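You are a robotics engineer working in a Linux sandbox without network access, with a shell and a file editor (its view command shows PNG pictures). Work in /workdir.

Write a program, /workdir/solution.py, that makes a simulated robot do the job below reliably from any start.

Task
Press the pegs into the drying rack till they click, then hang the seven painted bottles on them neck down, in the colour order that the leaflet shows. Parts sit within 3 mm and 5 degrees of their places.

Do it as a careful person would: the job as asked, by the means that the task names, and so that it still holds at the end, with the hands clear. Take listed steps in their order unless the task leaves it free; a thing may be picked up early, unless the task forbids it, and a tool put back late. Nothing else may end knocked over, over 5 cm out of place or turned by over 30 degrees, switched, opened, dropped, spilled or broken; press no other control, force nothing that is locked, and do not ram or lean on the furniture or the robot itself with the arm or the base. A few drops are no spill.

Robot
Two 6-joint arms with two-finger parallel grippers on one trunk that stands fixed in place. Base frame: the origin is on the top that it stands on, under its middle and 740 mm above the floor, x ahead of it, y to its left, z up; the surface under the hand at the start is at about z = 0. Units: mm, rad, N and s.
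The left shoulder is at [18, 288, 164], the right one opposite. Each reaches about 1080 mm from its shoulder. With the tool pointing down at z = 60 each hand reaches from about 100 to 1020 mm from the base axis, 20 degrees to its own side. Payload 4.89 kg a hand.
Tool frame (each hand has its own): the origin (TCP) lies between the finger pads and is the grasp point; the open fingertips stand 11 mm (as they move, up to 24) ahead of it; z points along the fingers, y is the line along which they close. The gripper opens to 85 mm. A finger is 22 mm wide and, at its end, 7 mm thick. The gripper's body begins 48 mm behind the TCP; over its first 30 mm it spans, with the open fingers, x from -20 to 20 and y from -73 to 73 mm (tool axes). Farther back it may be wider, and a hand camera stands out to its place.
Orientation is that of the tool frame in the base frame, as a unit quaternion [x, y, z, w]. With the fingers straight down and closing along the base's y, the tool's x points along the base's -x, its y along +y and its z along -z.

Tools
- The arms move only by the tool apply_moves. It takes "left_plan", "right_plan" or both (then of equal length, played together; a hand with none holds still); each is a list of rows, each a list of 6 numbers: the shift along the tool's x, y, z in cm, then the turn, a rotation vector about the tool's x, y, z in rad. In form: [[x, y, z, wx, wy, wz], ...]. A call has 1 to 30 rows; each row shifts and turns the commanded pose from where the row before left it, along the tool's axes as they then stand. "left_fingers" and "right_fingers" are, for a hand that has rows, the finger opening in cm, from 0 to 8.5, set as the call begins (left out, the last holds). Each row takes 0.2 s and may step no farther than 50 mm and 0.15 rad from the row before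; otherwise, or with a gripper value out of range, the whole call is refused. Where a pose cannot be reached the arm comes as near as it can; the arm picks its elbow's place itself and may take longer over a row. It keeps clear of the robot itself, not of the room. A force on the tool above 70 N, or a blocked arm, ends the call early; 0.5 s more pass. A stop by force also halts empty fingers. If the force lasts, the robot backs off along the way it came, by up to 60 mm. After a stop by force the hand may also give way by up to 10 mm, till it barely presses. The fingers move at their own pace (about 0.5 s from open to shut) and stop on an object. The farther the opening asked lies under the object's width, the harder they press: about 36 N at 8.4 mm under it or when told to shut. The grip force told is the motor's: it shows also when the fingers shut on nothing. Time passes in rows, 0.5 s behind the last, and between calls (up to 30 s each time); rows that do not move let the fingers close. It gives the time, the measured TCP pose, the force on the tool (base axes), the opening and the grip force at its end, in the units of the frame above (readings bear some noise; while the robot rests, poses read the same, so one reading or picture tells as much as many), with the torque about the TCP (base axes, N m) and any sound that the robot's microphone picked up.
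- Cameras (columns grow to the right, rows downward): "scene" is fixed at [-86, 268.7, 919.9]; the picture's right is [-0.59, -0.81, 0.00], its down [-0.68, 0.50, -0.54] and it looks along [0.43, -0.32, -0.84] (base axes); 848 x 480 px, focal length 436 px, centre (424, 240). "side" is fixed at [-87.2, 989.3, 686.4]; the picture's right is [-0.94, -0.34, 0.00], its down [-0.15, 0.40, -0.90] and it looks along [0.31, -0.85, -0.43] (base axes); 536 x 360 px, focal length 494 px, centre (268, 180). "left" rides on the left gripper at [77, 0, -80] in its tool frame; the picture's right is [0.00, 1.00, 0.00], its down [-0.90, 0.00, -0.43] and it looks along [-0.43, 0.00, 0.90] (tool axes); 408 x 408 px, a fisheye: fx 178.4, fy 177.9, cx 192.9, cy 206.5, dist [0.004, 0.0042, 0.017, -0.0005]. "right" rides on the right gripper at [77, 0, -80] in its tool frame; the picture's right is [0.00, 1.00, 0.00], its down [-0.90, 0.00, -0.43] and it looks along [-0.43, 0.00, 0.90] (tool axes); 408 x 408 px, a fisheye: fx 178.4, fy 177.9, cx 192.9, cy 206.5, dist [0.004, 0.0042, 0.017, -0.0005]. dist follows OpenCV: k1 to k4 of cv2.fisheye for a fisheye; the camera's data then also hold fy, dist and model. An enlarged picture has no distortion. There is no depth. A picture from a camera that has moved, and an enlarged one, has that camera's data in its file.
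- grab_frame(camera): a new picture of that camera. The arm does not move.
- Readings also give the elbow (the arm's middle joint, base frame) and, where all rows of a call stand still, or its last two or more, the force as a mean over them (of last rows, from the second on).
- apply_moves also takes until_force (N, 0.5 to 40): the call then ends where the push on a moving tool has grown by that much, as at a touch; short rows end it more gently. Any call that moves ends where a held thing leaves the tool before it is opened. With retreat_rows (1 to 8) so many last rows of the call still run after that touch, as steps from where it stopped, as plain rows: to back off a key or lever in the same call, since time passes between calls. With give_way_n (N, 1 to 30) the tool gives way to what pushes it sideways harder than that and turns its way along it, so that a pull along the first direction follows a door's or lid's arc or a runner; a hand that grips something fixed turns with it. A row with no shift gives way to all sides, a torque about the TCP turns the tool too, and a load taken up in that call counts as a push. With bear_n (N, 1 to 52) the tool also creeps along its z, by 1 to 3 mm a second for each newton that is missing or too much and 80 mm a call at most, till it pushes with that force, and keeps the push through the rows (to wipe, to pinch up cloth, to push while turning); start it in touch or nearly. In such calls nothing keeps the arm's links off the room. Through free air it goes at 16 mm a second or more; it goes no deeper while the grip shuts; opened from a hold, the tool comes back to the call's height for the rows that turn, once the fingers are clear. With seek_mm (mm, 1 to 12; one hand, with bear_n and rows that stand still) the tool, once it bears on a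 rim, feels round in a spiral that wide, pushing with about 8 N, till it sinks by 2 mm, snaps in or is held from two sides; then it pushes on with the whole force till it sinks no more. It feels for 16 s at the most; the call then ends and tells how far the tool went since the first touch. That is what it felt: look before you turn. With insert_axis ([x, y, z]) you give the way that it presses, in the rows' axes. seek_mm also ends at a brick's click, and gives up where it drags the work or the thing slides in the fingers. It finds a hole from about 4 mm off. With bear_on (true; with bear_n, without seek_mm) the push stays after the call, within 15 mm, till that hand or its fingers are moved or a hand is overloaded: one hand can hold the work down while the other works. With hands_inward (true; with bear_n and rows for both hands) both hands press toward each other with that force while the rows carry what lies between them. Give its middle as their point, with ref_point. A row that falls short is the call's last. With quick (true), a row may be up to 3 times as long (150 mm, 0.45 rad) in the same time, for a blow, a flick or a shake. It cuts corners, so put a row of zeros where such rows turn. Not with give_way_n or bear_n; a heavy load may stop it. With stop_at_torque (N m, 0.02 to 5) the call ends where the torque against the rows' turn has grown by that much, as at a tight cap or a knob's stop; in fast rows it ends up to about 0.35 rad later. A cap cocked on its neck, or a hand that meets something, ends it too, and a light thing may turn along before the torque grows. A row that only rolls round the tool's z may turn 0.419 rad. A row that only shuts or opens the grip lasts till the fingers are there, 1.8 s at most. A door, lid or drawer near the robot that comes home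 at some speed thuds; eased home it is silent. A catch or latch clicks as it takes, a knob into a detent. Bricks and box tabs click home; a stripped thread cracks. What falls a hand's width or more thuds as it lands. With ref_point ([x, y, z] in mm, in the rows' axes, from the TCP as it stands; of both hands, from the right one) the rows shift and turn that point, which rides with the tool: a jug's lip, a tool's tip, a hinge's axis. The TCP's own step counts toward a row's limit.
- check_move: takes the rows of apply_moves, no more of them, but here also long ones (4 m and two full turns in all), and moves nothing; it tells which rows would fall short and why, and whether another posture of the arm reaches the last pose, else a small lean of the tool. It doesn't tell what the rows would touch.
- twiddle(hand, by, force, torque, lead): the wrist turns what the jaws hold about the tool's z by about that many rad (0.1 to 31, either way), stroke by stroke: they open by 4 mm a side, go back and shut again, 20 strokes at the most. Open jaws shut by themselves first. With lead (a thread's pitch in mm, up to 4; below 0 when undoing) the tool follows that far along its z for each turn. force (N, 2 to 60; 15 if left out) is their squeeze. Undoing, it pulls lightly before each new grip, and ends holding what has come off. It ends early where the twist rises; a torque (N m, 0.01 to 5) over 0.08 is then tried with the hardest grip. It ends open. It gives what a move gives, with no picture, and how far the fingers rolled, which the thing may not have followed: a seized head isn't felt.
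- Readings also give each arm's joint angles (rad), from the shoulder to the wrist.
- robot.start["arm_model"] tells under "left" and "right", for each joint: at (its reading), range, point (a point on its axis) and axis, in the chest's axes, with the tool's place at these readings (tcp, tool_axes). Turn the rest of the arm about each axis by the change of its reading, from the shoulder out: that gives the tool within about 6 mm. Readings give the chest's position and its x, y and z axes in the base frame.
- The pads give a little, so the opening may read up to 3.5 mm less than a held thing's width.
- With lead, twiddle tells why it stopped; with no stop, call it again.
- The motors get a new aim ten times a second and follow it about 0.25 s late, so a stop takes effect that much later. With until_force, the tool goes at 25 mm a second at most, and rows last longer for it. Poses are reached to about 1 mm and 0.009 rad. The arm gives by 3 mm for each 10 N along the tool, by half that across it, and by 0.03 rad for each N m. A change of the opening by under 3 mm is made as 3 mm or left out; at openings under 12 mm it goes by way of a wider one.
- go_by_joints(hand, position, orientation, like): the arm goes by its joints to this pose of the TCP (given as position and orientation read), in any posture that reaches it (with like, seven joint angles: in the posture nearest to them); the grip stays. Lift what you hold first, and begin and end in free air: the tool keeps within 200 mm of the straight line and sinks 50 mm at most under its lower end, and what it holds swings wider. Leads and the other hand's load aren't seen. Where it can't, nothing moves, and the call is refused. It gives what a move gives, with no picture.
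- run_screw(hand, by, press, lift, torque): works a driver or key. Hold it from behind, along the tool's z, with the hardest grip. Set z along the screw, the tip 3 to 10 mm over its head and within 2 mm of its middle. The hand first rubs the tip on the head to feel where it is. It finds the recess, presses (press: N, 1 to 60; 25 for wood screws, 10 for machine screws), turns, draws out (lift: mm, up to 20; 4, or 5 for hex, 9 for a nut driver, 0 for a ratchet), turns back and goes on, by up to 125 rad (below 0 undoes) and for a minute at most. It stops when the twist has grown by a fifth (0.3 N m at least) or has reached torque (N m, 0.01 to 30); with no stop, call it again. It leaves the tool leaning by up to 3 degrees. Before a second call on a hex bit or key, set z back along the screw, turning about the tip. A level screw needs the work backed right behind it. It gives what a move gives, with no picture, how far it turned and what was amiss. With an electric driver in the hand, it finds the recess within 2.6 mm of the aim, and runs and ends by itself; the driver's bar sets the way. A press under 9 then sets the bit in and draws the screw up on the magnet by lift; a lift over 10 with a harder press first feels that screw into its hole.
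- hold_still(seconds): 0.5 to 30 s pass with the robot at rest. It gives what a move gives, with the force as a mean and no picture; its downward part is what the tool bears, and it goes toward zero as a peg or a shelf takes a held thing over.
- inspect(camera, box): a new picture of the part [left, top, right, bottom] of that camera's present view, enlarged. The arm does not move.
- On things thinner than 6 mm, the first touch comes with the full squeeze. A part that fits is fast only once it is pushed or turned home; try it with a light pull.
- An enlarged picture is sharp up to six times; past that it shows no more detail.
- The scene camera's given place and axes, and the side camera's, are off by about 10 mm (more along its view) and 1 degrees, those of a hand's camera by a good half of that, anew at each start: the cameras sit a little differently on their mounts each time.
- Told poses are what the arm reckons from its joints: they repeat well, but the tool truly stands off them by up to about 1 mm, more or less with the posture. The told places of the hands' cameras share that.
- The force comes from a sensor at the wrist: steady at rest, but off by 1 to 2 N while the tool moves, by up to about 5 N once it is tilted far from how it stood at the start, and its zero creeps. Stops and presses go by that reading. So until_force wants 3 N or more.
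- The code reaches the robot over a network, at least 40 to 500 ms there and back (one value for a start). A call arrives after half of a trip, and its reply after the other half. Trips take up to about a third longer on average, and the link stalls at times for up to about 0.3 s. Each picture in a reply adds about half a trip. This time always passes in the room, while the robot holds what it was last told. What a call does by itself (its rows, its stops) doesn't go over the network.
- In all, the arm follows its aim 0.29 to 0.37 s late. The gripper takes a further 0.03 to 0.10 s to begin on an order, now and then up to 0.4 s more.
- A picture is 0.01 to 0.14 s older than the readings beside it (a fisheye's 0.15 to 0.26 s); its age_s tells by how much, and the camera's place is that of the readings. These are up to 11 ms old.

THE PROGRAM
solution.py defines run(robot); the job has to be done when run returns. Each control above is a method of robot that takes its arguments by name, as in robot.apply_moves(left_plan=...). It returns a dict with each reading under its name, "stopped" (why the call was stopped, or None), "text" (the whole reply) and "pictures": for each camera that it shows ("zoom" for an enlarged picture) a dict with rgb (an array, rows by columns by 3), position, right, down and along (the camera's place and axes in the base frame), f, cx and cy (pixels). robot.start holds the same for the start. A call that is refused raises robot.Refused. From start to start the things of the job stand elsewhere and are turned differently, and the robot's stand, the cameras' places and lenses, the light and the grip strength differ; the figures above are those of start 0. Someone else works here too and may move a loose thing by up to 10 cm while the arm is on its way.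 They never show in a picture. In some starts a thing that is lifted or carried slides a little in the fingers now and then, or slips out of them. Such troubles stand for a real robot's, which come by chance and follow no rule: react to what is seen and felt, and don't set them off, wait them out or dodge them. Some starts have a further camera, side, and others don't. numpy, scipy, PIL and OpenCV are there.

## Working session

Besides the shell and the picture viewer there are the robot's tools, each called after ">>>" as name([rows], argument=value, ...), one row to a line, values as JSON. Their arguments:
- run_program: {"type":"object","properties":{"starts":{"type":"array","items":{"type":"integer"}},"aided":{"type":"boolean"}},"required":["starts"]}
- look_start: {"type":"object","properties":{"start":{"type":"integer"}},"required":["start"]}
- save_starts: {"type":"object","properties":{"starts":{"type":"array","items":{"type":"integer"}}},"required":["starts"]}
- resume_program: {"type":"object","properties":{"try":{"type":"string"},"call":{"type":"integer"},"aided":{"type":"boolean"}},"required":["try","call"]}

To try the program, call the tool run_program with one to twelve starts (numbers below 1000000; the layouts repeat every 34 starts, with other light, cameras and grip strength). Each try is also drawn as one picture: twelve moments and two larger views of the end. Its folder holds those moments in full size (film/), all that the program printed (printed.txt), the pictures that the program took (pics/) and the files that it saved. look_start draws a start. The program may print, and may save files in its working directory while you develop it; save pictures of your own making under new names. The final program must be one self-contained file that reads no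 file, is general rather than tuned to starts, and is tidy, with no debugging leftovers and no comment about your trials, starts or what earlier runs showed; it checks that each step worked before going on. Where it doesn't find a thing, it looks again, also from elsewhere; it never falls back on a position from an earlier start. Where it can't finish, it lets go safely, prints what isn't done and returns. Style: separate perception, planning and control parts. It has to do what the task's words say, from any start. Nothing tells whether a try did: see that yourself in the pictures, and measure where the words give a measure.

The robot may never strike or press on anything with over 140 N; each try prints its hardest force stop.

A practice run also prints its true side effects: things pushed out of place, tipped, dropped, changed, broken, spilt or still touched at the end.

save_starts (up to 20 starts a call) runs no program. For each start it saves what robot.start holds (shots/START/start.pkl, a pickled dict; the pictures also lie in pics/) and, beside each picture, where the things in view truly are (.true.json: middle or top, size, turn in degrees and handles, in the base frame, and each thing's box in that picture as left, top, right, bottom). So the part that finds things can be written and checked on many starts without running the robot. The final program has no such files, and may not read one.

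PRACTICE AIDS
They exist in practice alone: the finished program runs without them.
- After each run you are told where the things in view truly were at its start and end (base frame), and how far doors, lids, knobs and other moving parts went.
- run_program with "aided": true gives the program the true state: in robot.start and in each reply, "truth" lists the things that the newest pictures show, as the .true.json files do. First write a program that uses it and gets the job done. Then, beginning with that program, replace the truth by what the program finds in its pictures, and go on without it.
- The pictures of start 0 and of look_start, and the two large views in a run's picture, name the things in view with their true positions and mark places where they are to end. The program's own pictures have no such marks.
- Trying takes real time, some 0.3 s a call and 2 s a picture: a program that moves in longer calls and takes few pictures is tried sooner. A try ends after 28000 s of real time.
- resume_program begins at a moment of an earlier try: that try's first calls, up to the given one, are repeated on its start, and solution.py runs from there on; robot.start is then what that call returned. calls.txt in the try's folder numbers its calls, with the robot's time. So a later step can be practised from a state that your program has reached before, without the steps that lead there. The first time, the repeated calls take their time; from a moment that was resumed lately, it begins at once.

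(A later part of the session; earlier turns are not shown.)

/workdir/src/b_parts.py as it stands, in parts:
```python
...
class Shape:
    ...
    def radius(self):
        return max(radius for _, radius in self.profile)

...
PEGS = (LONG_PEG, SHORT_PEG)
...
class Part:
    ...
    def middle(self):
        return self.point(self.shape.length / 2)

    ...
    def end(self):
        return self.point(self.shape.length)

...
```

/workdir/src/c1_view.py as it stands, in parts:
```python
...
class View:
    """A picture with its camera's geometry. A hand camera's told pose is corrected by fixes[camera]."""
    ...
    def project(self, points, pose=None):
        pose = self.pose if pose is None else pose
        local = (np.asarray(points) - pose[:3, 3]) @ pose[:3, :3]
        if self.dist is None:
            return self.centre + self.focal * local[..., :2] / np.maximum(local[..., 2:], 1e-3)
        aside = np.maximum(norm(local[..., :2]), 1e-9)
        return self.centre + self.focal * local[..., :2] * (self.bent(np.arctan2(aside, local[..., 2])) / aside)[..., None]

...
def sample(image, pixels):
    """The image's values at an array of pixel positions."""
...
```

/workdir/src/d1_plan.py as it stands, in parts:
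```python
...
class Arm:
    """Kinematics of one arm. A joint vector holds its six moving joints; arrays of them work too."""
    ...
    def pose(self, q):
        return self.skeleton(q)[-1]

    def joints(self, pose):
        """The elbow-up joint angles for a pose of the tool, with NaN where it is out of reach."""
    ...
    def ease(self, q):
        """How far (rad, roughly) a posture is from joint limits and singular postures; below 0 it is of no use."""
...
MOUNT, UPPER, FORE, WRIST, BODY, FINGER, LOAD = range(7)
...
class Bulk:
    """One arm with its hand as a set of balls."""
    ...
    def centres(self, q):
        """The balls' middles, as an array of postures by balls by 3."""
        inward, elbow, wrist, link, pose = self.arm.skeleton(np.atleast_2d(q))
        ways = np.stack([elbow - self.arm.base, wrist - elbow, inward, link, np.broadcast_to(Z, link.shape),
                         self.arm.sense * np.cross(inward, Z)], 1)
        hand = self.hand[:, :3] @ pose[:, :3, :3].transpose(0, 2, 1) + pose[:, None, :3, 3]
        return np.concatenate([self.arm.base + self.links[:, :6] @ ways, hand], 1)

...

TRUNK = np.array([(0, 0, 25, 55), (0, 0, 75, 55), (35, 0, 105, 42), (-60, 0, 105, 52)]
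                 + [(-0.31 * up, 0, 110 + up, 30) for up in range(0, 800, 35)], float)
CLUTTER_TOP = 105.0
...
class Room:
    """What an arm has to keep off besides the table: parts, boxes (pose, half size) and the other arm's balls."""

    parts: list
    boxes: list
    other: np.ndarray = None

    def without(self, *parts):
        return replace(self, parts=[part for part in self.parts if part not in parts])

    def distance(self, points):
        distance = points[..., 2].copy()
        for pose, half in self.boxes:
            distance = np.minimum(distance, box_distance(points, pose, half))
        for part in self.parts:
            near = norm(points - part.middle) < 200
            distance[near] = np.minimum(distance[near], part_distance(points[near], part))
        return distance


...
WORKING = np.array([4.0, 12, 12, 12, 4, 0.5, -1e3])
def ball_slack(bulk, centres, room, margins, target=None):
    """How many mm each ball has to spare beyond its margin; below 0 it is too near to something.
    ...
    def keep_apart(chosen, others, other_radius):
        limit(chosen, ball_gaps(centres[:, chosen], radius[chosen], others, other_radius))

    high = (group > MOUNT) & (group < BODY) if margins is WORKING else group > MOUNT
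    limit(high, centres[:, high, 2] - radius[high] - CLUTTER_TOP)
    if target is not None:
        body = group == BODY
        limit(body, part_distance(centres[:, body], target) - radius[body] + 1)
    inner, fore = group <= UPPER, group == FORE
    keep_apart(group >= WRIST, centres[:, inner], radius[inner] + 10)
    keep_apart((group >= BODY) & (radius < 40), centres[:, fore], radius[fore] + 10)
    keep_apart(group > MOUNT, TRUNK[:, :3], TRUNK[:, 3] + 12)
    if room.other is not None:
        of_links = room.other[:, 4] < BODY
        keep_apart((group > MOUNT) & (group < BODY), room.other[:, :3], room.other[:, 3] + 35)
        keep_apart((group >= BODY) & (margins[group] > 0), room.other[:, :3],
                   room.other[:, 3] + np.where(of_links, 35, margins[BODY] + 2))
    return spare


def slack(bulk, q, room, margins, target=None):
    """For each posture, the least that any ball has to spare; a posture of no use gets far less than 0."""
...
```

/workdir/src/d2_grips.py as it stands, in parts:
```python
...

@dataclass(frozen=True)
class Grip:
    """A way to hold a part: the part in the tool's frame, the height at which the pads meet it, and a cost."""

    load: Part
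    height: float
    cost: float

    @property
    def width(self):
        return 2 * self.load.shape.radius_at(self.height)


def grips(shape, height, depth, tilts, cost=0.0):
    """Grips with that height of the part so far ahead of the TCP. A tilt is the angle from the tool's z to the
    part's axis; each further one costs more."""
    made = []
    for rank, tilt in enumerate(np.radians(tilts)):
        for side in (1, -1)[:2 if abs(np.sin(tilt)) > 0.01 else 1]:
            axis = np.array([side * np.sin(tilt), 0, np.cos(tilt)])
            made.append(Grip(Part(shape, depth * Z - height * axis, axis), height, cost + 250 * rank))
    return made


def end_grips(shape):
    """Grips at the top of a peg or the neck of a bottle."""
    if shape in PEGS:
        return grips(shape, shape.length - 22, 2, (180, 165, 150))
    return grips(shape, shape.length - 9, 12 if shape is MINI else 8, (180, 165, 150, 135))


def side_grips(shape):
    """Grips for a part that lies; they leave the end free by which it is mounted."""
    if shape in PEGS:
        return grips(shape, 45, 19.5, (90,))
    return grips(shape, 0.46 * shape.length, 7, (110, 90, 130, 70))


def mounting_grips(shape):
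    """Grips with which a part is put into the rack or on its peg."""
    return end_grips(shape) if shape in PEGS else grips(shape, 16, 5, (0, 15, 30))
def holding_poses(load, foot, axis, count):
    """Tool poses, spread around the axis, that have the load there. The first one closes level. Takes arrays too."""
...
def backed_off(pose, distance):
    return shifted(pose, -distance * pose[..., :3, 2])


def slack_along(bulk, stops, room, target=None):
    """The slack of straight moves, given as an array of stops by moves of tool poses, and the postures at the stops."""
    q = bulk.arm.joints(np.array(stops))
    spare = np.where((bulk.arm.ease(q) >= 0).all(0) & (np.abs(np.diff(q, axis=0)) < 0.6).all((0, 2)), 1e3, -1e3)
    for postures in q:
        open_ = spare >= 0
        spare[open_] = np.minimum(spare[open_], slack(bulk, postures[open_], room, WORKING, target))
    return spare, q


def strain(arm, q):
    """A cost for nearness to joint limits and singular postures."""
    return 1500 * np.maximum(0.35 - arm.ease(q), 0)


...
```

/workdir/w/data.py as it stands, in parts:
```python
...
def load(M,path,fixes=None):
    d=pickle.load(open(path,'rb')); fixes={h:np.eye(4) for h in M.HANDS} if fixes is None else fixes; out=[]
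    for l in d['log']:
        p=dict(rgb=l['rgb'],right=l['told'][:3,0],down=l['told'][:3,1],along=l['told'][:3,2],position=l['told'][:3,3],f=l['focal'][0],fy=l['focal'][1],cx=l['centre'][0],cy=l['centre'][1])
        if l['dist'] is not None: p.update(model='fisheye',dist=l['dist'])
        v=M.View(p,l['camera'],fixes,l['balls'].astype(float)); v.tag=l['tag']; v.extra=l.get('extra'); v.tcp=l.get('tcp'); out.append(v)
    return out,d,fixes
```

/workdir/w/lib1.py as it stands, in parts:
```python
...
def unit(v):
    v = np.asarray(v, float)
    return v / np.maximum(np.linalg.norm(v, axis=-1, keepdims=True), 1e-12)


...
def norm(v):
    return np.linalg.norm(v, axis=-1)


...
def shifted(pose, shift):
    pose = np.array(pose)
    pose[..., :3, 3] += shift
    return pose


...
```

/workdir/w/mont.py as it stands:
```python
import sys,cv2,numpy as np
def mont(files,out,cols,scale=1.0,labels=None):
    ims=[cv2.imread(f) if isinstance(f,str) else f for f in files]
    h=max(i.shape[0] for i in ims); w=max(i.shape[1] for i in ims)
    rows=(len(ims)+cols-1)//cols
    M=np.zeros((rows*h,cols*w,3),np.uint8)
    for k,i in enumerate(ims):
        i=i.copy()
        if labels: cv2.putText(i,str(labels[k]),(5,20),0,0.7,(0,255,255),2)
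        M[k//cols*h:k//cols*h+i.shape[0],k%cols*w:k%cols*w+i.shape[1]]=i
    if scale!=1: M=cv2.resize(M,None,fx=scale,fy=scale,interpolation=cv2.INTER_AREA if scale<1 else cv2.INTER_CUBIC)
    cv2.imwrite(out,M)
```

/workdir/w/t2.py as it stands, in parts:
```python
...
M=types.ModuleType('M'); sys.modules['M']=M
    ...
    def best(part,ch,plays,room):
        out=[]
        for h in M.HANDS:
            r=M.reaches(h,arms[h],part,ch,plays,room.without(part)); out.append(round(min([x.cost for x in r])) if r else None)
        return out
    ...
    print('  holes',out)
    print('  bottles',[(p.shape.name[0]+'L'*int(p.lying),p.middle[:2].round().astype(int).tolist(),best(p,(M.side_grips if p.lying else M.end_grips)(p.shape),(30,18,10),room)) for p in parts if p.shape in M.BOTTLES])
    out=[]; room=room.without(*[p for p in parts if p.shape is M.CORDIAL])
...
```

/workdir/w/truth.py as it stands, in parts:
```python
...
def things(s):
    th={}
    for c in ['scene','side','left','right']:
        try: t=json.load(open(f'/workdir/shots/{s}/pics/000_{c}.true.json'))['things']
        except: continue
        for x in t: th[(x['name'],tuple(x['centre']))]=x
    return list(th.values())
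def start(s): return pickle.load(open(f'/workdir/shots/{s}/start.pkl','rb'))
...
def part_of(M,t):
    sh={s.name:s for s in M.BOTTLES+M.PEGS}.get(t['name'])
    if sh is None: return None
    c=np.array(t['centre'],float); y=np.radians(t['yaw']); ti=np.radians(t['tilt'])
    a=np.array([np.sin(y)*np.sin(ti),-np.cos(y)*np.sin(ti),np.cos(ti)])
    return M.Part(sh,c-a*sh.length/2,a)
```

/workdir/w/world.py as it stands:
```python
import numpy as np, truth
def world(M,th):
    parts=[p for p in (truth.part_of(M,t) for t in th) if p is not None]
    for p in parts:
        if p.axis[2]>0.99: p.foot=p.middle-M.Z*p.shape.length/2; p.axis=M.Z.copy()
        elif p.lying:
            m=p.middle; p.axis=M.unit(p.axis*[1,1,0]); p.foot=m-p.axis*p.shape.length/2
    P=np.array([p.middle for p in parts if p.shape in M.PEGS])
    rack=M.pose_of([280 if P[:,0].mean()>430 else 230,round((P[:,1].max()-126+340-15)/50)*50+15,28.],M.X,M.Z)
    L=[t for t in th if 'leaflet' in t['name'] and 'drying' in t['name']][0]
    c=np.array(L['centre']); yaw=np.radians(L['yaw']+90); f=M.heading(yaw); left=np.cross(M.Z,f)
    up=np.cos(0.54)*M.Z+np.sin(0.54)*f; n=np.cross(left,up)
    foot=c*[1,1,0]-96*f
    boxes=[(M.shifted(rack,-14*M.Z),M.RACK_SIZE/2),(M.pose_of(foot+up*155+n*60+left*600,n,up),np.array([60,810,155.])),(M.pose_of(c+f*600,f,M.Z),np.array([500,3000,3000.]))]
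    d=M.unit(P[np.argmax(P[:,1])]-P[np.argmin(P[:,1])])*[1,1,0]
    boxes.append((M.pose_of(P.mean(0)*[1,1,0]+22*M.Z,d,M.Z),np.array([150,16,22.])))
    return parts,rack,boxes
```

View /workdir/w/a.png

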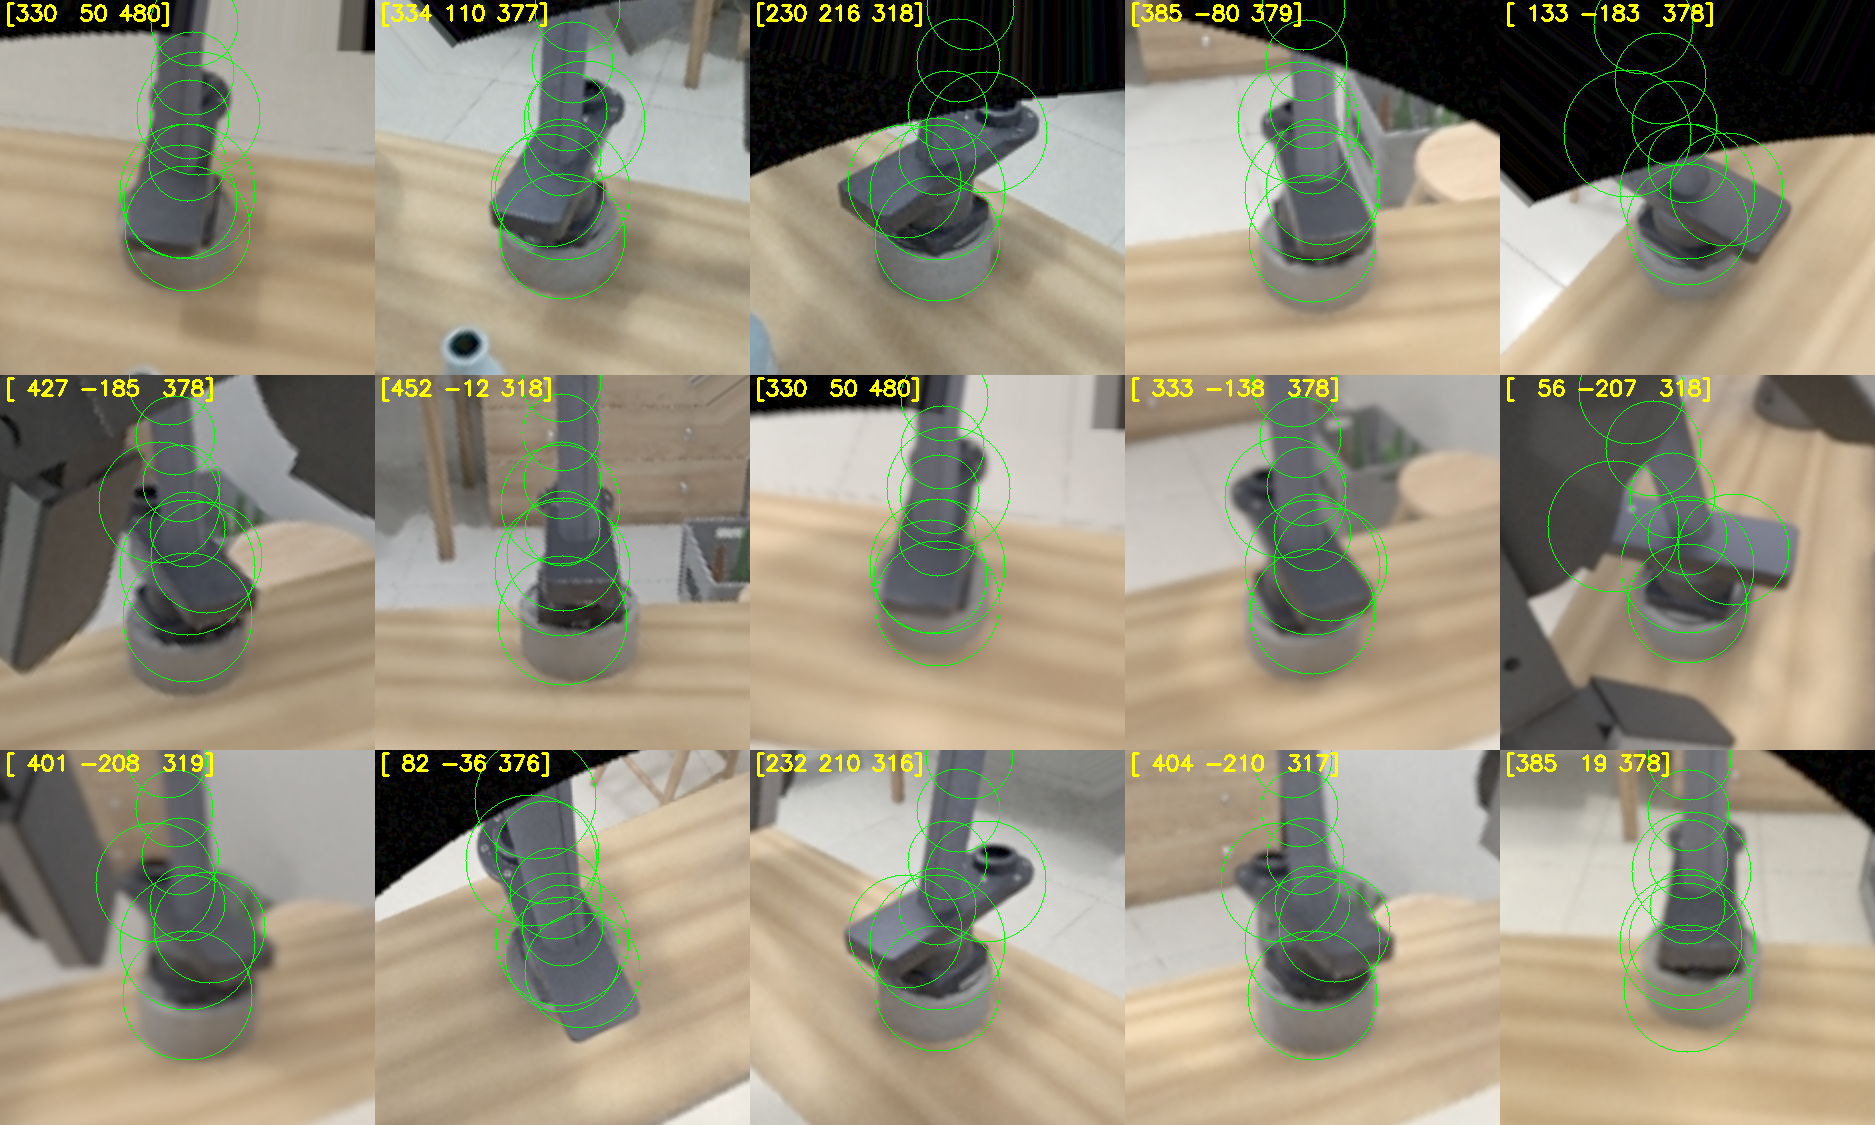

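```bash
cd /workdir; python3 - <<'E'
import sys; sys.path[:0]=['.','w']
import numpy as np, solution as M, cv2, truth
from mont import mont
ims=[];lab=[]
for n in range(34):
    for t in truth.things(n):
        if 'bottle' in t['name'] and t['tilt']>45:
            s=truth.start(n); c=np.array(t['centre']); print(n,t['name'],t['centre'],t['yaw'],t['tilt'])
            if n in (6,8,13,17,21,22,2,5,23,24,31,33,32):
                v=M.View(s['pictures']['scene'],'scene',{},None)
                g=np.mgrid[-120:120:0.8,-120:120:0.8]; P=c+np.stack([-g[0],-g[1],0*g[0]],-1)
                im=M.sample(v.rgb,v.project(P))[...,::-1].copy(); p=truth.part_of(M,t); e=p.end-c
                cv2.line(im,(150,150),(int(150-e[1]/0.8),int(150-e[0]/0.8)),(0,255,0),1)
                ims.append(im); lab.append(f"{n} {t['centre'][:2]}")
mont(ims,'w/a.png',6,1,lab)
E
```

```text
0 cordial bottle [484.0, -380.0, 24.0] -180.0 90
1 mini bottle [149.0, 96.0, 20.0] 91.0 90
2 mini bottle [142.0, -41.0, 19.0] -91.0 91
2 mini bottle [135.0, -103.0, 20.0] 92.0 90
4 mini bottle [138.0, -310.0, 20.0] -87.0 90
6 mini bottle [136.0, -105.0, 20.0] 88.0 90
6 mini bottle [371.0, 110.0, 20.0] 180.0 90
7 cordial bottle [393.0, -375.0, 24.0] 3.0 90
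8 mini bottle [145.0, -17.0, 19.0] 88.0 91
8 mini bottle [136.0, -72.0, 20.0] -91.0 90
10 mini bottle [263.0, -347.0, 20.0] 177.0 90
12 cordial bottle [451.0, -288.0, 24.0] 175.0 90
13 mini bottle [140.0, -206.0, 20.0] 87.0 90
13 mini bottle [274.0, -299.0, 20.0] 179.0 90
13 mini bottle [138.0, -153.0, 20.0] -92.0 90
15 mini bottle [145.0, -101.0, 20.0] 89.0 90
15 mini bottle [140.0, -179.0, 20.0] 93.0 90
17 mini bottle [139.0, -14.0, 20.0] -91.0 90
19 mini bottle [142.0, -270.0, 20.0] -89.0 90
21 mini bottle [147.0, -675.0, 20.0] 92.0 90
21 cordial bottle [430.0, -782.0, 24.0] 177.0 90
21 cordial bottle [489.0, -785.0, 24.0] 4.0 90
21 pink bottle [430.0, 200.0, 40.0] 0.0 90Traceback (most recent call last):
  File "<stdin>", line 12, in <module>
AttributeError: 'NoneType' object has no attribute 'end'
```

View /workdir/w/a.png

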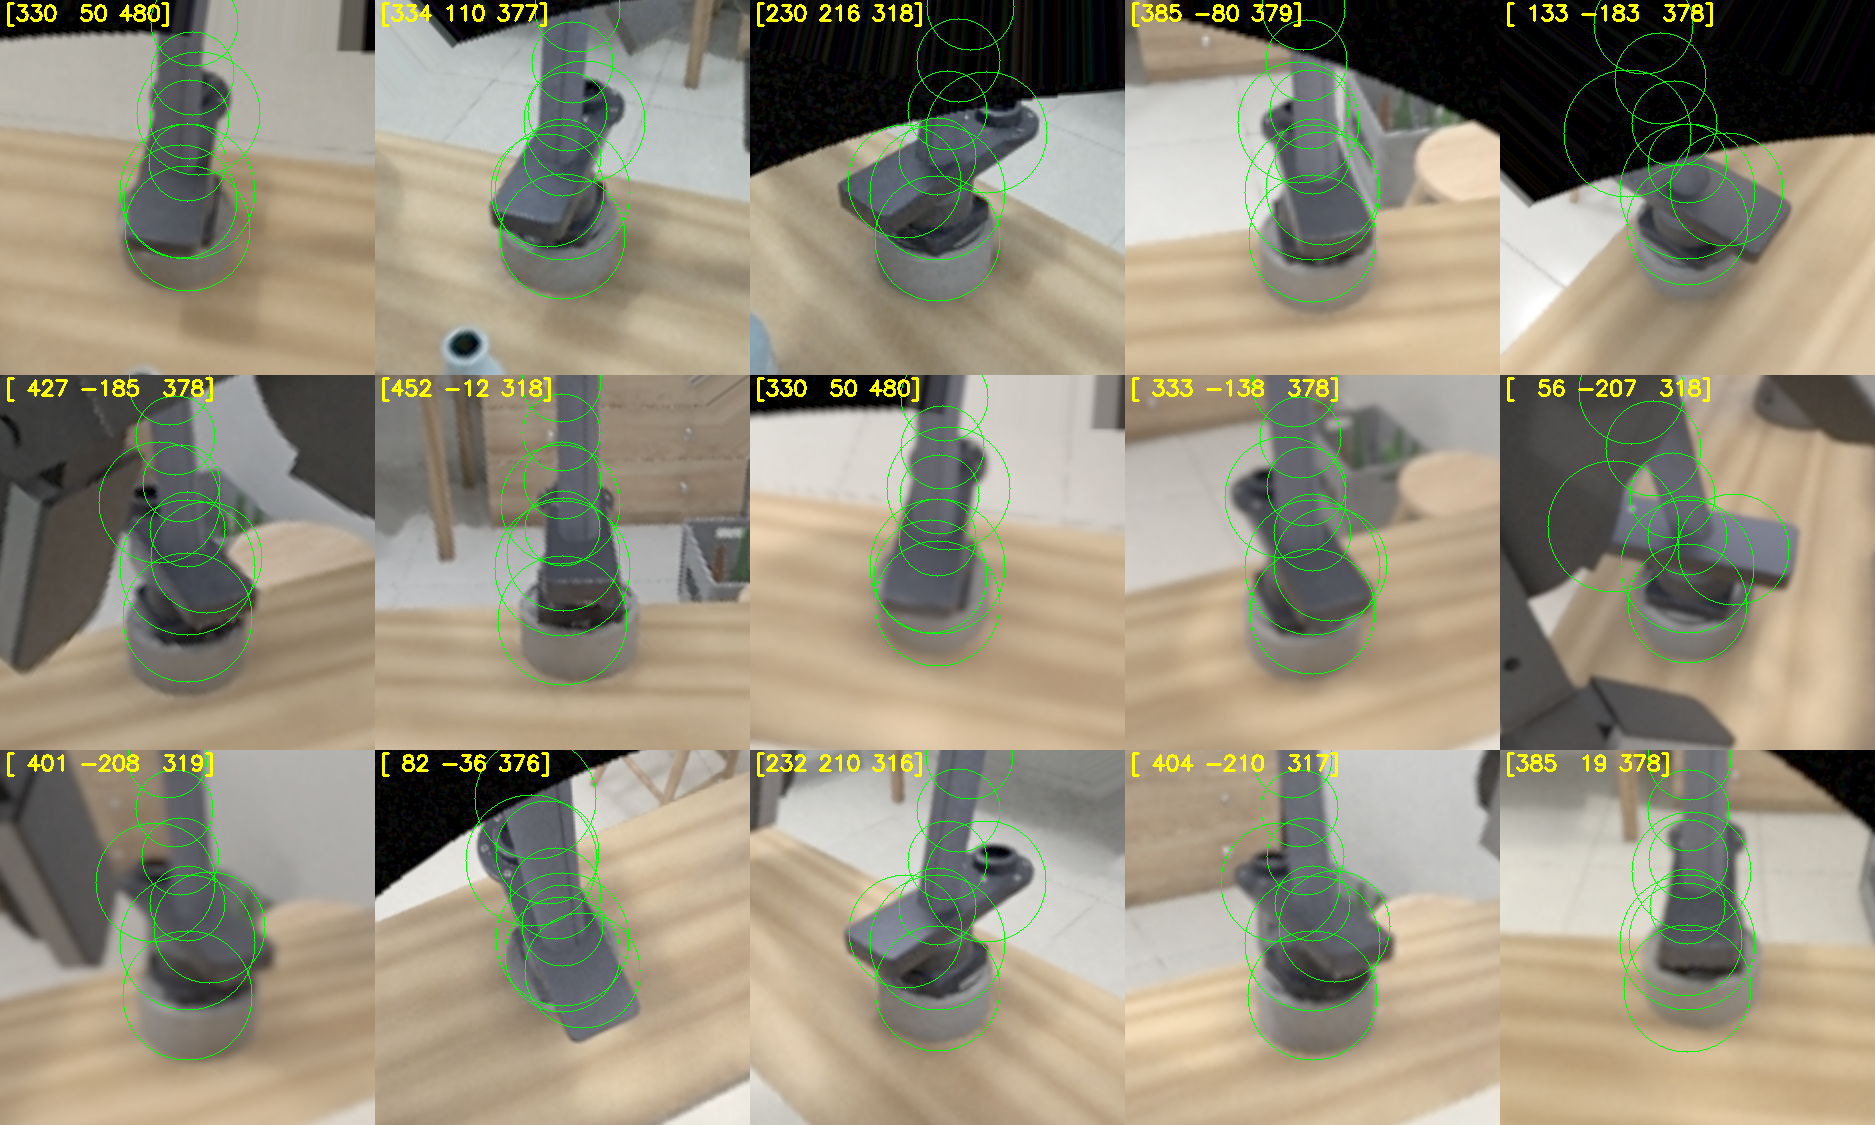

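```bash
cd /workdir; python3 - <<'E'
import sys; sys.path[:0]=['.','w']
import numpy as np, solution as M, cv2, truth
from mont import mont
ims=[];lab=[]
for n in range(34):
    for t in truth.things(n):
        if t['name'] in('mini bottle','cordial bottle') and t['tilt']>45:
            s=truth.start(n); c=np.array(t['centre'])
            if n>20: print(n,t['name'],t['centre'],t['yaw'],t['tilt'])
            if n in (6,8,13,17,21,22,2,5,23,24,31,33,32):
                v=M.View(s['pictures']['scene'],'scene',{},None)
                g=np.mgrid[-120:120:0.8,-120:120:0.8]; P=c+np.stack([-g[0],-g[1],0*g[0]],-1)
                im=M.sample(v.rgb,v.project(P))[...,::-1].copy(); p=truth.part_of(M,t); e=p.end-c
                cv2.line(im,(150,150),(int(150-e[1]/0.8),int(150-e[0]/0.8)),(0,255,0),1)
                ims.append(im); lab.append(f"{n} {t['centre'][:2]}")
mont(ims,'w/b.png',6,1,lab)
for n in (5,21,23,24,31,33): print(n,[(t['name'],t['centre']) for t in truth.things(n) if 'peg' not in t['name'] and not t['name'].startswith(('mini','cord'))])
E
```

```text
21 mini bottle [147.0, -675.0, 20.0] 92.0 90
21 cordial bottle [430.0, -782.0, 24.0] 177.0 90
21 cordial bottle [489.0, -785.0, 24.0] 4.0 90
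22 mini bottle [426.0, 58.0, 20.0] -3.0 90
22 mini bottle [292.0, -400.0, 19.0] 0.0 91
25 mini bottle [91.0, -206.0, 20.0] 89.0 90
32 mini bottle [137.0, -81.0, 20.0] -88.0 90
33 mini bottle [152.0, -609.0, 20.0] -3.0 90
5 [('fingertip dauber', [432.0, -25.0, 50.0]), ('bottle board', [350.0, -525.0, 22.0])]
21 [('fingertip dauber', [432.0, -25.0, 50.0]), ('pink bottle', [430.0, 200.0, 40.0])]
23 [('fingertip dauber', [432.0, -25.0, 50.0]), ('bottle board', [350.0, -525.0, 22.0])]
24 [('fingertip dauber', [432.0, -25.0, 50.0]), ('jig leaflet', [624.0, 210.0, 133.0])]
31 [('fingertip dauber', [432.0, 75.0, 50.0]), ('drying rack', [280.0, -85.0, 14.0])]
33 [('bottle board', [300.0, -375.0, 22.0]), ('fingertip dauber', [381.0, 125.0, 50.0])]
```

View /workdir/w/b.png

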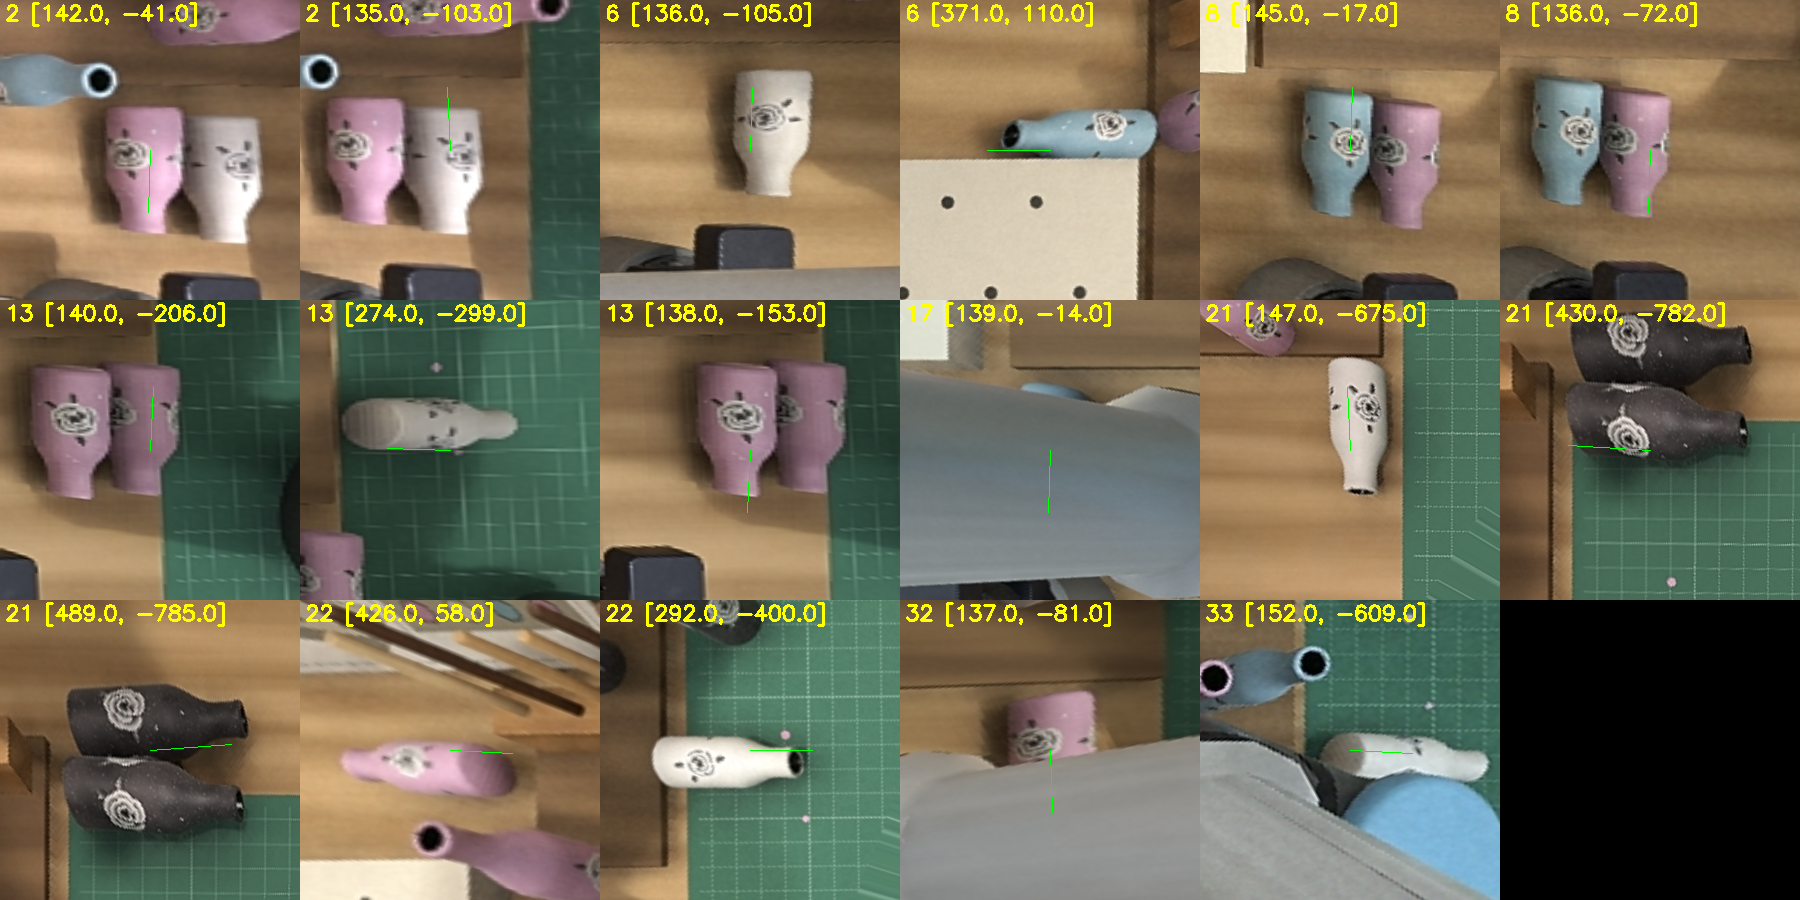

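```bash
cd /workdir; python3 - <<'E'
import re
p='src/d2_grips.py'; s=open(p).read()
s=s.replace('''    return grips(shape, 0.46 * shape.length, 7, (110, 90, 130, 70))
''','''    return (grips(shape, 0.46 * shape.length, 7, (110, 90, 130))
            + grips(shape, shape.length - 10, 12, (110, 90, 130), 400) + grips(shape, shape.length - 10, 19, (90,), 900))
''')
old=s[s.index('@dataclass\nclass Reach:'):s.index('@dataclass\nclass Meeting:')]
new='''@dataclass
class Reach:
    """How a hand gets at a place: its pose there, the lift that takes the part away, and the arm's postures when
    backed off empty and when raised laden."""

    hand: str
    grip: Grip
    opening: float
    pose: np.ndarray
    lift: np.ndarray
    clear: np.ndarray
    raised: np.ndarray
    cost: float


BACK_OFF, CARRY_HEIGHT = 75.0, 205.0


def reaches(hand, arm, part, choices, plays, room):
    """The free reaches for a part with these grips. A play tells how far each finger stands off the part; the
    first one that has room is used."""
    lowest = min(part.foot[2], part.end[2])
    found, lift = [], (CARRY_HEIGHT - lowest) * Z
    if part.lying:
        room = replace(room, floor=lowest - part.shape.radius)
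        if norm(part.middle) < 190:
            lift += 0.25 * lift[2] * unit(part.middle * [1, 1, 0])
    for grip in choices:
        poses = holding_poses(grip.load, part.foot, part.axis, 36 if part.lying else 24)
        poses = poses[(poses[:, 2, 2] < -0.5) & (np.abs(poses[:, 2, 1]) < 0.55)]
        spare, up = slack_along(Bulk(arm, grip.width, grip.load),
                                [shifted(poses, share * lift) for share in (0, 0.15, 0.4, 0.7, 1)], room)
        poses, up = poses[spare >= 0], up[:, spare >= 0]
        for rank, (one, two) in enumerate(plays):
            aside = shifted(poses, poses[:, :3, 1] * (one - two) / 2)
            opening = grip.width + one + two
            spare, back = slack_along(Bulk(arm, opening), [backed_off(aside, share * BACK_OFF) for share in (0, 0.2, 0.5, 1)],
                                      room, part)
            cost = (grip.cost + 120 * rank + 45 * np.maximum(8 - spare, 0) + strain(arm, up).max(0)
                    + 900 * np.abs(poses[:, 2, 1]) * part.lying)
            found += [Reach(hand, grip, opening, aside[i], lift, back[-1, i], up[-1, i], cost[i])
                      for i in np.flatnonzero(spare >= 0)]
            poses, up = poses[spare < 3], up[:, spare < 3]
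    return found


def plays_for(part):
    """How far the two fingers may stand off a loose part as they come, the best first."""
    if part.shape in PEGS:
        return (9, 9), (5, 5)
    return ((15, 15), (9, 9), (5, 5)) + (((7, 1), (1, 7)) if part.lying else ())


MOUNTING_PLAYS = ((4, 4),)


'''
s=s.replace(old,new)
s=s.replace('''        open_ = spare >= 0
        spare[open_] = np.minimum(spare[open_], slack(bulk, postures[open_], room, WORKING, target))''','''        free = spare >= 0
        spare[free] = np.minimum(spare[free], slack(bulk, postures[free], room, WORKING, target))''')
open(p,'w').write(s)
p='src/d1_plan.py'; s=open(p).read()
s=s.replace('''    other: np.ndarray = None

''','''    other: np.ndarray = None
    floor: float = 0.0

''').replace("distance = points[..., 2].copy()","distance = points[..., 2] - self.floor")
s=s.replace('''TRUNK = np.array([(0, 0, 25, 55), (0, 0, 75, 55), (35, 0, 105, 42), (-60, 0, 105, 52)]
''','''TRUNK = np.array([(0, 0, 25, 55), (0, 0, 75, 50), (25, 0, 100, 36), (-60, 0, 105, 52)]
                 + [(62, y, 100, 20) for y in (-15, 0, 15)]
''')
s=s.replace("    keep_apart(group > MOUNT, TRUNK[:, :3], TRUNK[:, 3] + 12)\n","    keep_apart((group > MOUNT) & (margins[group] > 0), TRUNK[:, :3], TRUNK[:, 3] + 12)\n")
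open(p,'w').write(s)
p='w/world.py'; s=open(p).read()
s=s.replace("    P=np.array(","""    P=np.array([p.middle for p in parts if p.shape in M.PEGS]); bc=P.mean(0)-[110,0,0]
    for p in parts:
        if p.lying and p.axis@(p.middle-bc)<0: p.foot,p.axis=p.end,-p.axis
    P=np.array(""")
s=s.replace("""    L=[t for t in th if 'leaflet' in t['name'] and 'drying' in t['name']][0]
""","""    L=([t for t in th if 'leaflet' in t['name'] and 'drying' in t['name']]+[dict(centre=[rack[0,3]+335,rack[1,3]-90,133],yaw=-90)])[0]
""")
open(p,'w').write(s)
p='w/t2.py'; s=open(p).read()
s=s.replace("(16,10)","M.plays_for(p)").replace("(30,18,10)","M.plays_for(p)").replace("(8,)","M.MOUNTING_PLAYS")
s=s.replace("out.append(round(min([x.cost for x in r])) if r else None)","b=min(r,key=lambda x:x.cost) if r else None; out.append((round(b.cost) if not part.lying else (round(b.cost),round(b.grip.height),round(b.opening),round(float(b.pose[2,1]),2))) if r else None)")
open(p,'w').write(s)
E
python3 w/t2.py 2 5 6 8 13 17 21 23 24 30 31 33 2>&1 | grep -v "pegs \[\[0, 0\], \[0, 0\], \[0, 0\], \[0, 0\], \[0, 0\], \[0, 0\], \[0, 0\]\]" | grep -v "holes\|hang" | sed 's/None/-/g; s/, /,/g'
```

```text
start 2 14 [280. 315.]
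  bottles [('mL',[142,-41],[(757,46,50,0.0),(757,46,50,0.0)]),('mL',[135,-103],[(710,46,50,0.0),(855,46,50,0.0)]),('m',[212,90],[0,0]),('m',[262,-73],[0,0]),('c',[400,-56],[0,0]),('c',[362,104],[0,0]),('c',[391,-258],[0,0])]
start 5 14 [ 280. -185.]
  pegs [[500,0],[-,0],[-,0],[-,0],[1023,0],[-,0],[-,0]]
  bottles [('m',[254,-593],[-,291]),('m',[392,-459],[524,0]),('m',[227,-402],[250,456]),('m',[277,-480],[500,277]),('c',[350,-660],[-,36]),('c',[332,-387],[281,82]),('c',[396,-570],[-,61])]
start 6 14 [280. 215.]
  pegs [[0,0],[0,0],[0,0],[54,0],[0,0],[0,0],[0,0]]
  bottles [('m',[263,-178],[0,46]),('mL',[136,-105],[(250,46,70,0.0),(465,46,70,0.0)]),('mL',[371,110],[(1603,90,53,0.5),(1603,90,53,0.5)]),('m',[283,-113],[0,0]),('c',[388,-349],[250,0]),('c',[383,12],[0,0]),('c',[382,-219],[0,0])]
start 8 14 [280. 215.]
  pegs [[0,0],[0,0],[0,0],[55,0],[0,0],[0,0],[0,0]]
  bottles [('m',[211,-281],[0,309]),('m',[300,-259],[0,124]),('mL',[145,-17],[-,-]),('mL',[136,-72],[(944,46,48,0.0),(1038,46,48,0.0)]),('c',[381,-354],[250,0]),('c',[327,-30],[0,0]),('c',[406,-173],[0,0])]
start 13 14 [280. 265.]
  pegs [[0,0],[0,0],[127,127],[0,0],[0,0],[0,0],[0,0]]
  bottles [('mL',[140,-206],[(807,90,53,-0.17),(1378,90,41,-0.17)]),('mL',[274,-299],[(128,46,70,0.0),(771,46,70,0.0)]),('m',[415,2],[0,0]),('mL',[138,-153],[(851,90,41,0.0),(1035,90,41,0.0)]),('c',[539,-180],[1,0]),('c',[318,20],[0,0]),('c',[411,-77],[0,0])]
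start 17 14 [280. 215.]
  pegs [[0,0],[0,0],[0,0],[54,0],[0,0],[0,0],[0,0]]
  bottles [('m',[320,-118],[0,0]),('m',[269,-227],[0,136]),('mL',[139,-14],[-,-]),('m',[401,-55],[0,0]),('c',[391,-231],[0,0]),('c',[315,-40],[0,0]),('c',[353,-349],[250,38])]
start 21 14 [ 280. -185.]
  pegs [[500,0],[-,0],[-,0],[-,0],[1017,0],[-,0],[-,0]]
  bottles [('m',[226,-600],[-,237]),('mL',[147,-675],[-,(743,46,70,0.0)]),('m',[304,-580],[-,152]),('m',[224,-459],[500,455]),('cL',[430,-782],[-,(400,120,53,0.0)]),('c',[365,-473],[732,0]),('cL',[489,-785],[-,(457,120,53,0.0)])]
start 23 14 [ 280. -185.]
  pegs [[500,0],[-,0],[-,0],[-,0],[-,0],[-,0],[-,0]]
  bottles [('m',[276,-571],[-,250]),('m',[233,-680],[-,534]),('m',[229,-384],[250,446]),('m',[241,-463],[500,423]),('c',[524,-710],[-,65]),('c',[363,-394],[488,4]),('c',[344,-679],[-,250])]
start 24 14 [ 280. -185.]
  pegs [[500,0],[-,0],[-,0],[-,0],[1021,0],[-,0],[-,0]]
  bottles [('m',[227,-595],[-,383]),('m',[222,-674],[-,384]),('m',[262,-389],[250,311]),('m',[274,-473],[500,331]),('c',[368,-645],[-,0]),('c',[347,-386],[324,44]),('c',[395,-558],[-,20])]
start 30 14 [230. -35.]
  pegs [[0,0],[250,0],[422,0],[-,500],[250,0],[500,250],[1150,275]]
  bottles [('m',[200,-416],[250,678]),('m',[237,-525],[750,1173]),('m',[170,-267],[0,330]),('m',[200,-334],[0,464]),('c',[358,-498],[750,500]),('c',[273,-244],[0,77]),('c',[485,-467],[750,250])]
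start 31 14 [280. -85.]
  pegs [[250,0],[500,0],[750,0],[-,0],[499,0],[-,0],[-,0]]
  bottles [('m',[218,-453],[500,469]),('m',[284,-570],[1018,250]),('m',[250,-302],[0,280]),('m',[254,-359],[229,313]),('c',[402,-450],[628,0]),('c',[354,-362],[250,17]),('c',[369,-640],[-,68])]
start 33 14 [230. -35.]
  pegs [[0,0],[250,0],[419,0],[-,203],[250,0],[500,0],[1145,0]]
  bottles [('m',[361,-318],[155,40]),('mL',[152,-609],[-,-]),('m',[208,-457],[500,646]),('m',[363,-248],[0,0]),('c',[305,-607],[-,750]),('c',[191,-365],[250,535]),('c',[304,-444],[500,250])]
```

```bash
cd /workdir; cat > w/lib.py <<'E'
import sys,types,glob,os
sys.path[:0]=['/workdir','/workdir/w']
def build(skip=()):
    M=types.ModuleType('M'); sys.modules['M']=M
    for f in sorted(glob.glob('/workdir/src/*.py')):
        if not os.path.basename(f).startswith(tuple(skip)) : exec(compile(open(f).read(),f,'exec'),M.__dict__)
    return M
E
cat > w/t3.py <<'E'
import lib; M=lib.build()
import numpy as np, truth, world
def why(n,xy,h,grips,share=0,back=0,op=None):
    s=truth.start(n); arm=M.Arm(s['arm_model'][h],np.array(s['chest position']))
    parts,rack,boxes=world.world(M,truth.things(n)); p=min(parts,key=lambda p:M.norm(p.middle[:2]-xy)); room=M.Room(parts,boxes).without(p)
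    print('==',n,xy,h,[b[0][:3,3].round() for b in boxes])
    for g in grips(p.shape):
        poses=M.holding_poses(g.load,p.foot,p.axis,2 if p.lying else 6)
        for T in poses:
            out=[]
            for T2,b in ((T,M.Bulk(arm,g.width,g.load)),(M.shifted(T,190*M.Z),M.Bulk(arm,g.width,g.load)),(T,M.Bulk(arm,g.width+10))):
                q=arm.joints(T2)
                if arm.ease(q)<0: out.append(f'ease {q.round(2)}'); continue
                c=b.centres(q); sp=M.ball_slack(b,c,room,M.WORKING,p if b.hand[-1,4]!=M.LOAD else None)[0]; i=sp.argmin()
                out.append(f'{sp[i]:.0f} g{b.group[i]} {c[0,i].round()} r{b.radius[i]:.0f}')
            print(round(g.height),g.load.axis.round(2),out)
why(17,[139,-14],'left',lambda s:M.side_grips(s)[:6])
why(30,[358,-498],'right',lambda s:M.end_grips(s)[:1])
why(33,[152,-609],'right',lambda s:M.side_grips(s)[:6])
E
cd w; python3 t3.py
```

```text
== 17 [139, -14] left [array([280., 215.,  14.]), array([623., 733., 102.]), array([1209.,  153.,  133.]), array([ 460., -125.,   22.])]
46 [ 0.94  0.   -0.34] ['-379 g3 [  95. -128. -228.] r46', '-189 g3 [  95. -128.  -38.] r46', '-379 g3 [  95. -128. -228.] r46']
46 [ 0.94  0.   -0.34] ['-55 g4 [ 27. -12.  94.] r21', '16 g4 [ 27. -12. 284.] r21', '-55 g4 [ 27. -12.  94.] r21']
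46 [-0.94  0.   -0.34] ['-45 g4 [ 67. -13. 105.] r21', '43 g1 [-73. 382. 206.] r58', '-45 g4 [ 67. -13. 105.] r21']
46 [-0.94  0.   -0.34] ['-379 g3 [  95. -128. -228.] r46', '-189 g3 [  95. -128.  -38.] r46', '-379 g3 [  95. -128. -228.] r46']
46 [1. 0. 0.] ['-380 g2 [ 320.  -32. -229.] r46', '-190 g3 [166. -56. -39.] r46', '-380 g2 [ 320.  -32. -229.] r46']
46 [1. 0. 0.] ['-24 g4 [ 59. -13. 129.] r21', '43 g1 [-64. 358. 206.] r58', '-24 g4 [ 59. -13. 129.] r21']
46 [-1.  0.  0.] ['-6 g4 [101. -13. 126.] r21', '43 g1 [-64. 358. 206.] r58', '-6 g4 [101. -13. 126.] r21']
46 [-1.  0.  0.] ['-380 g2 [ 320.  -32. -229.] r46', '-190 g3 [166. -56. -39.] r46', '-380 g2 [ 320.  -32. -229.] r46']
46 [ 0.77  0.   -0.64] ['-337 g3 [  -1. -131. -186.] r46', '-147 g3 [  -1. -131.    4.] r46', '-337 g3 [  -1. -131. -186.] r46']
46 [ 0.77  0.   -0.64] ['-66 g4 [-19. -11. 213.] r42', '-22 g4 [-34. -11. 421.] r42', '-66 g4 [-19. -11. 213.] r42']
46 [-0.77  0.   -0.64] ['-66 g4 [-19. -11. 213.] r42', '-22 g4 [-34. -11. 421.] r42', '-66 g4 [-19. -11. 213.] r42']
46 [-0.77  0.   -0.64] ['-337 g3 [  -1. -131. -186.] r46', '-147 g3 [  -1. -131.    4.] r46', '-337 g3 [  -1. -131. -186.] r46']
== 30 [358, -498] right [array([230., -35.,  14.]), array([626., 451., 102.]), array([1180., -158.,  133.]), array([ 410., -375.,   22.])]
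121 [ 0.  0. -1.] ['-9 g0 [ 179. -281.  128.] r25', '-9 g0 [ 179. -281.  128.] r25', '-9 g0 [ 179. -281.  128.] r25']
121 [ 0.  0. -1.] ['-9 g0 [ 179. -281.  128.] r25', '-9 g0 [ 179. -281.  128.] r25', '-9 g0 [ 179. -281.  128.] r25']
121 [ 0.  0. -1.] ['-9 g0 [ 179. -281.  128.] r25', '-9 g0 [ 179. -281.  128.] r25', '-9 g0 [ 179. -281.  128.] r25']
121 [ 0.  0. -1.] ['-9 g0 [ 179. -281.  128.] r25', '-9 g0 [ 179. -281.  128.] r25', '-9 g0 [ 179. -281.  128.] r25']
121 [ 0.  0. -1.] ['-9 g0 [ 179. -281.  128.] r25', '-9 g0 [ 179. -281.  128.] r25', '-9 g0 [ 179. -281.  128.] r25']
121 [ 0.  0. -1.] ['-9 g0 [ 179. -281.  128.] r25', '-9 g0 [ 179. -281.  128.] r25', '-9 g0 [ 179. -281.  128.] r25']
== 33 [152, -609] right [array([230., -35.,  14.]), array([600., 475., 102.]), array([1165., -125.,  133.]), array([ 410., -375.,   22.])]
46 [ 0.94  0.   -0.34] ['-349 g3 [ 140. -734. -198.] r46', '-159 g3 [ 140. -734.   -8.] r46', '-349 g3 [ 140. -734. -198.] r46']
46 [ 0.94  0.   -0.34] ['ease [-1.75 -0.27  2.65  2.04  1.61  3.02]', 'ease [-1.75 -0.58  2.26  1.33  1.61  3.02]', 'ease [-1.75 -0.27  2.65  2.04  1.61  3.02]']
46 [-0.94  0.   -0.34] ['-11 g0 [ 208. -446.  164.] r62', '-11 g0 [ 208. -446.  164.] r62', '-11 g0 [ 208. -446.  164.] r62']
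46 [-0.94  0.   -0.34] ['ease [-1.75  1.48  1.87  0.55  1.61 -3.02]', 'ease [-1.75  0.98  2.19  0.37  1.61 -3.02]', 'ease [-1.75  1.48  1.87  0.55  1.61 -3.02]']
46 [1. 0. 0.] ['-380 g3 [ 132. -687. -229.] r46', '-190 g2 [ -15. -667.  -39.] r46', '-380 g3 [ 132. -687. -229.] r46']
46 [1. 0. 0.] ['ease [-1.81 -0.65  2.86  2.21  1.57  2.95]', '-11 g0 [ 206. -456.  164.] r62', 'ease [-1.81 -0.65  2.86  2.21  1.57  2.95]']
46 [-1.  0.  0.] ['ease [-1.81 -0.65  2.86  2.21  1.57 -0.19]', '-11 g0 [ 206. -456.  164.] r62', 'ease [-1.81 -0.65  2.86  2.21  1.57 -0.19]']
46 [-1.  0.  0.] ['-380 g3 [ 132. -687. -229.] r46', '-190 g2 [ -15. -667.  -39.] r46', '-380 g3 [ 132. -687. -229.] r46']
46 [ 0.77  0.   -0.64] ['-291 g3 [ 138. -801. -140.] r46', '-101 g3 [ 138. -801.   50.] r46', '-291 g3 [ 138. -801. -140.] r46']
46 [ 0.77  0.   -0.64] ['ease [-1.72  0.04  2.46  1.8   1.63  3.07]', 'ease [-1.72 -0.3   2.14  1.15  1.63  3.07]', 'ease [-1.72  0.04  2.46  1.8   1.63  3.07]']
46 [-0.77  0.   -0.64] ['-11 g0 [ 208. -442.  164.] r62', '-11 g0 [ 208. -442.  164.] r62', '-11 g0 [ 208. -442.  164.] r62']
46 [-0.77  0.   -0.64] ['ease [-1.72  1.28  1.87  0.7   1.63 -3.07]', 'ease [-1.72  0.79  2.08  0.43  1.63 -3.07]', 'ease [-1.72  1.28  1.87  0.7   1.63 -3.07]']
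```

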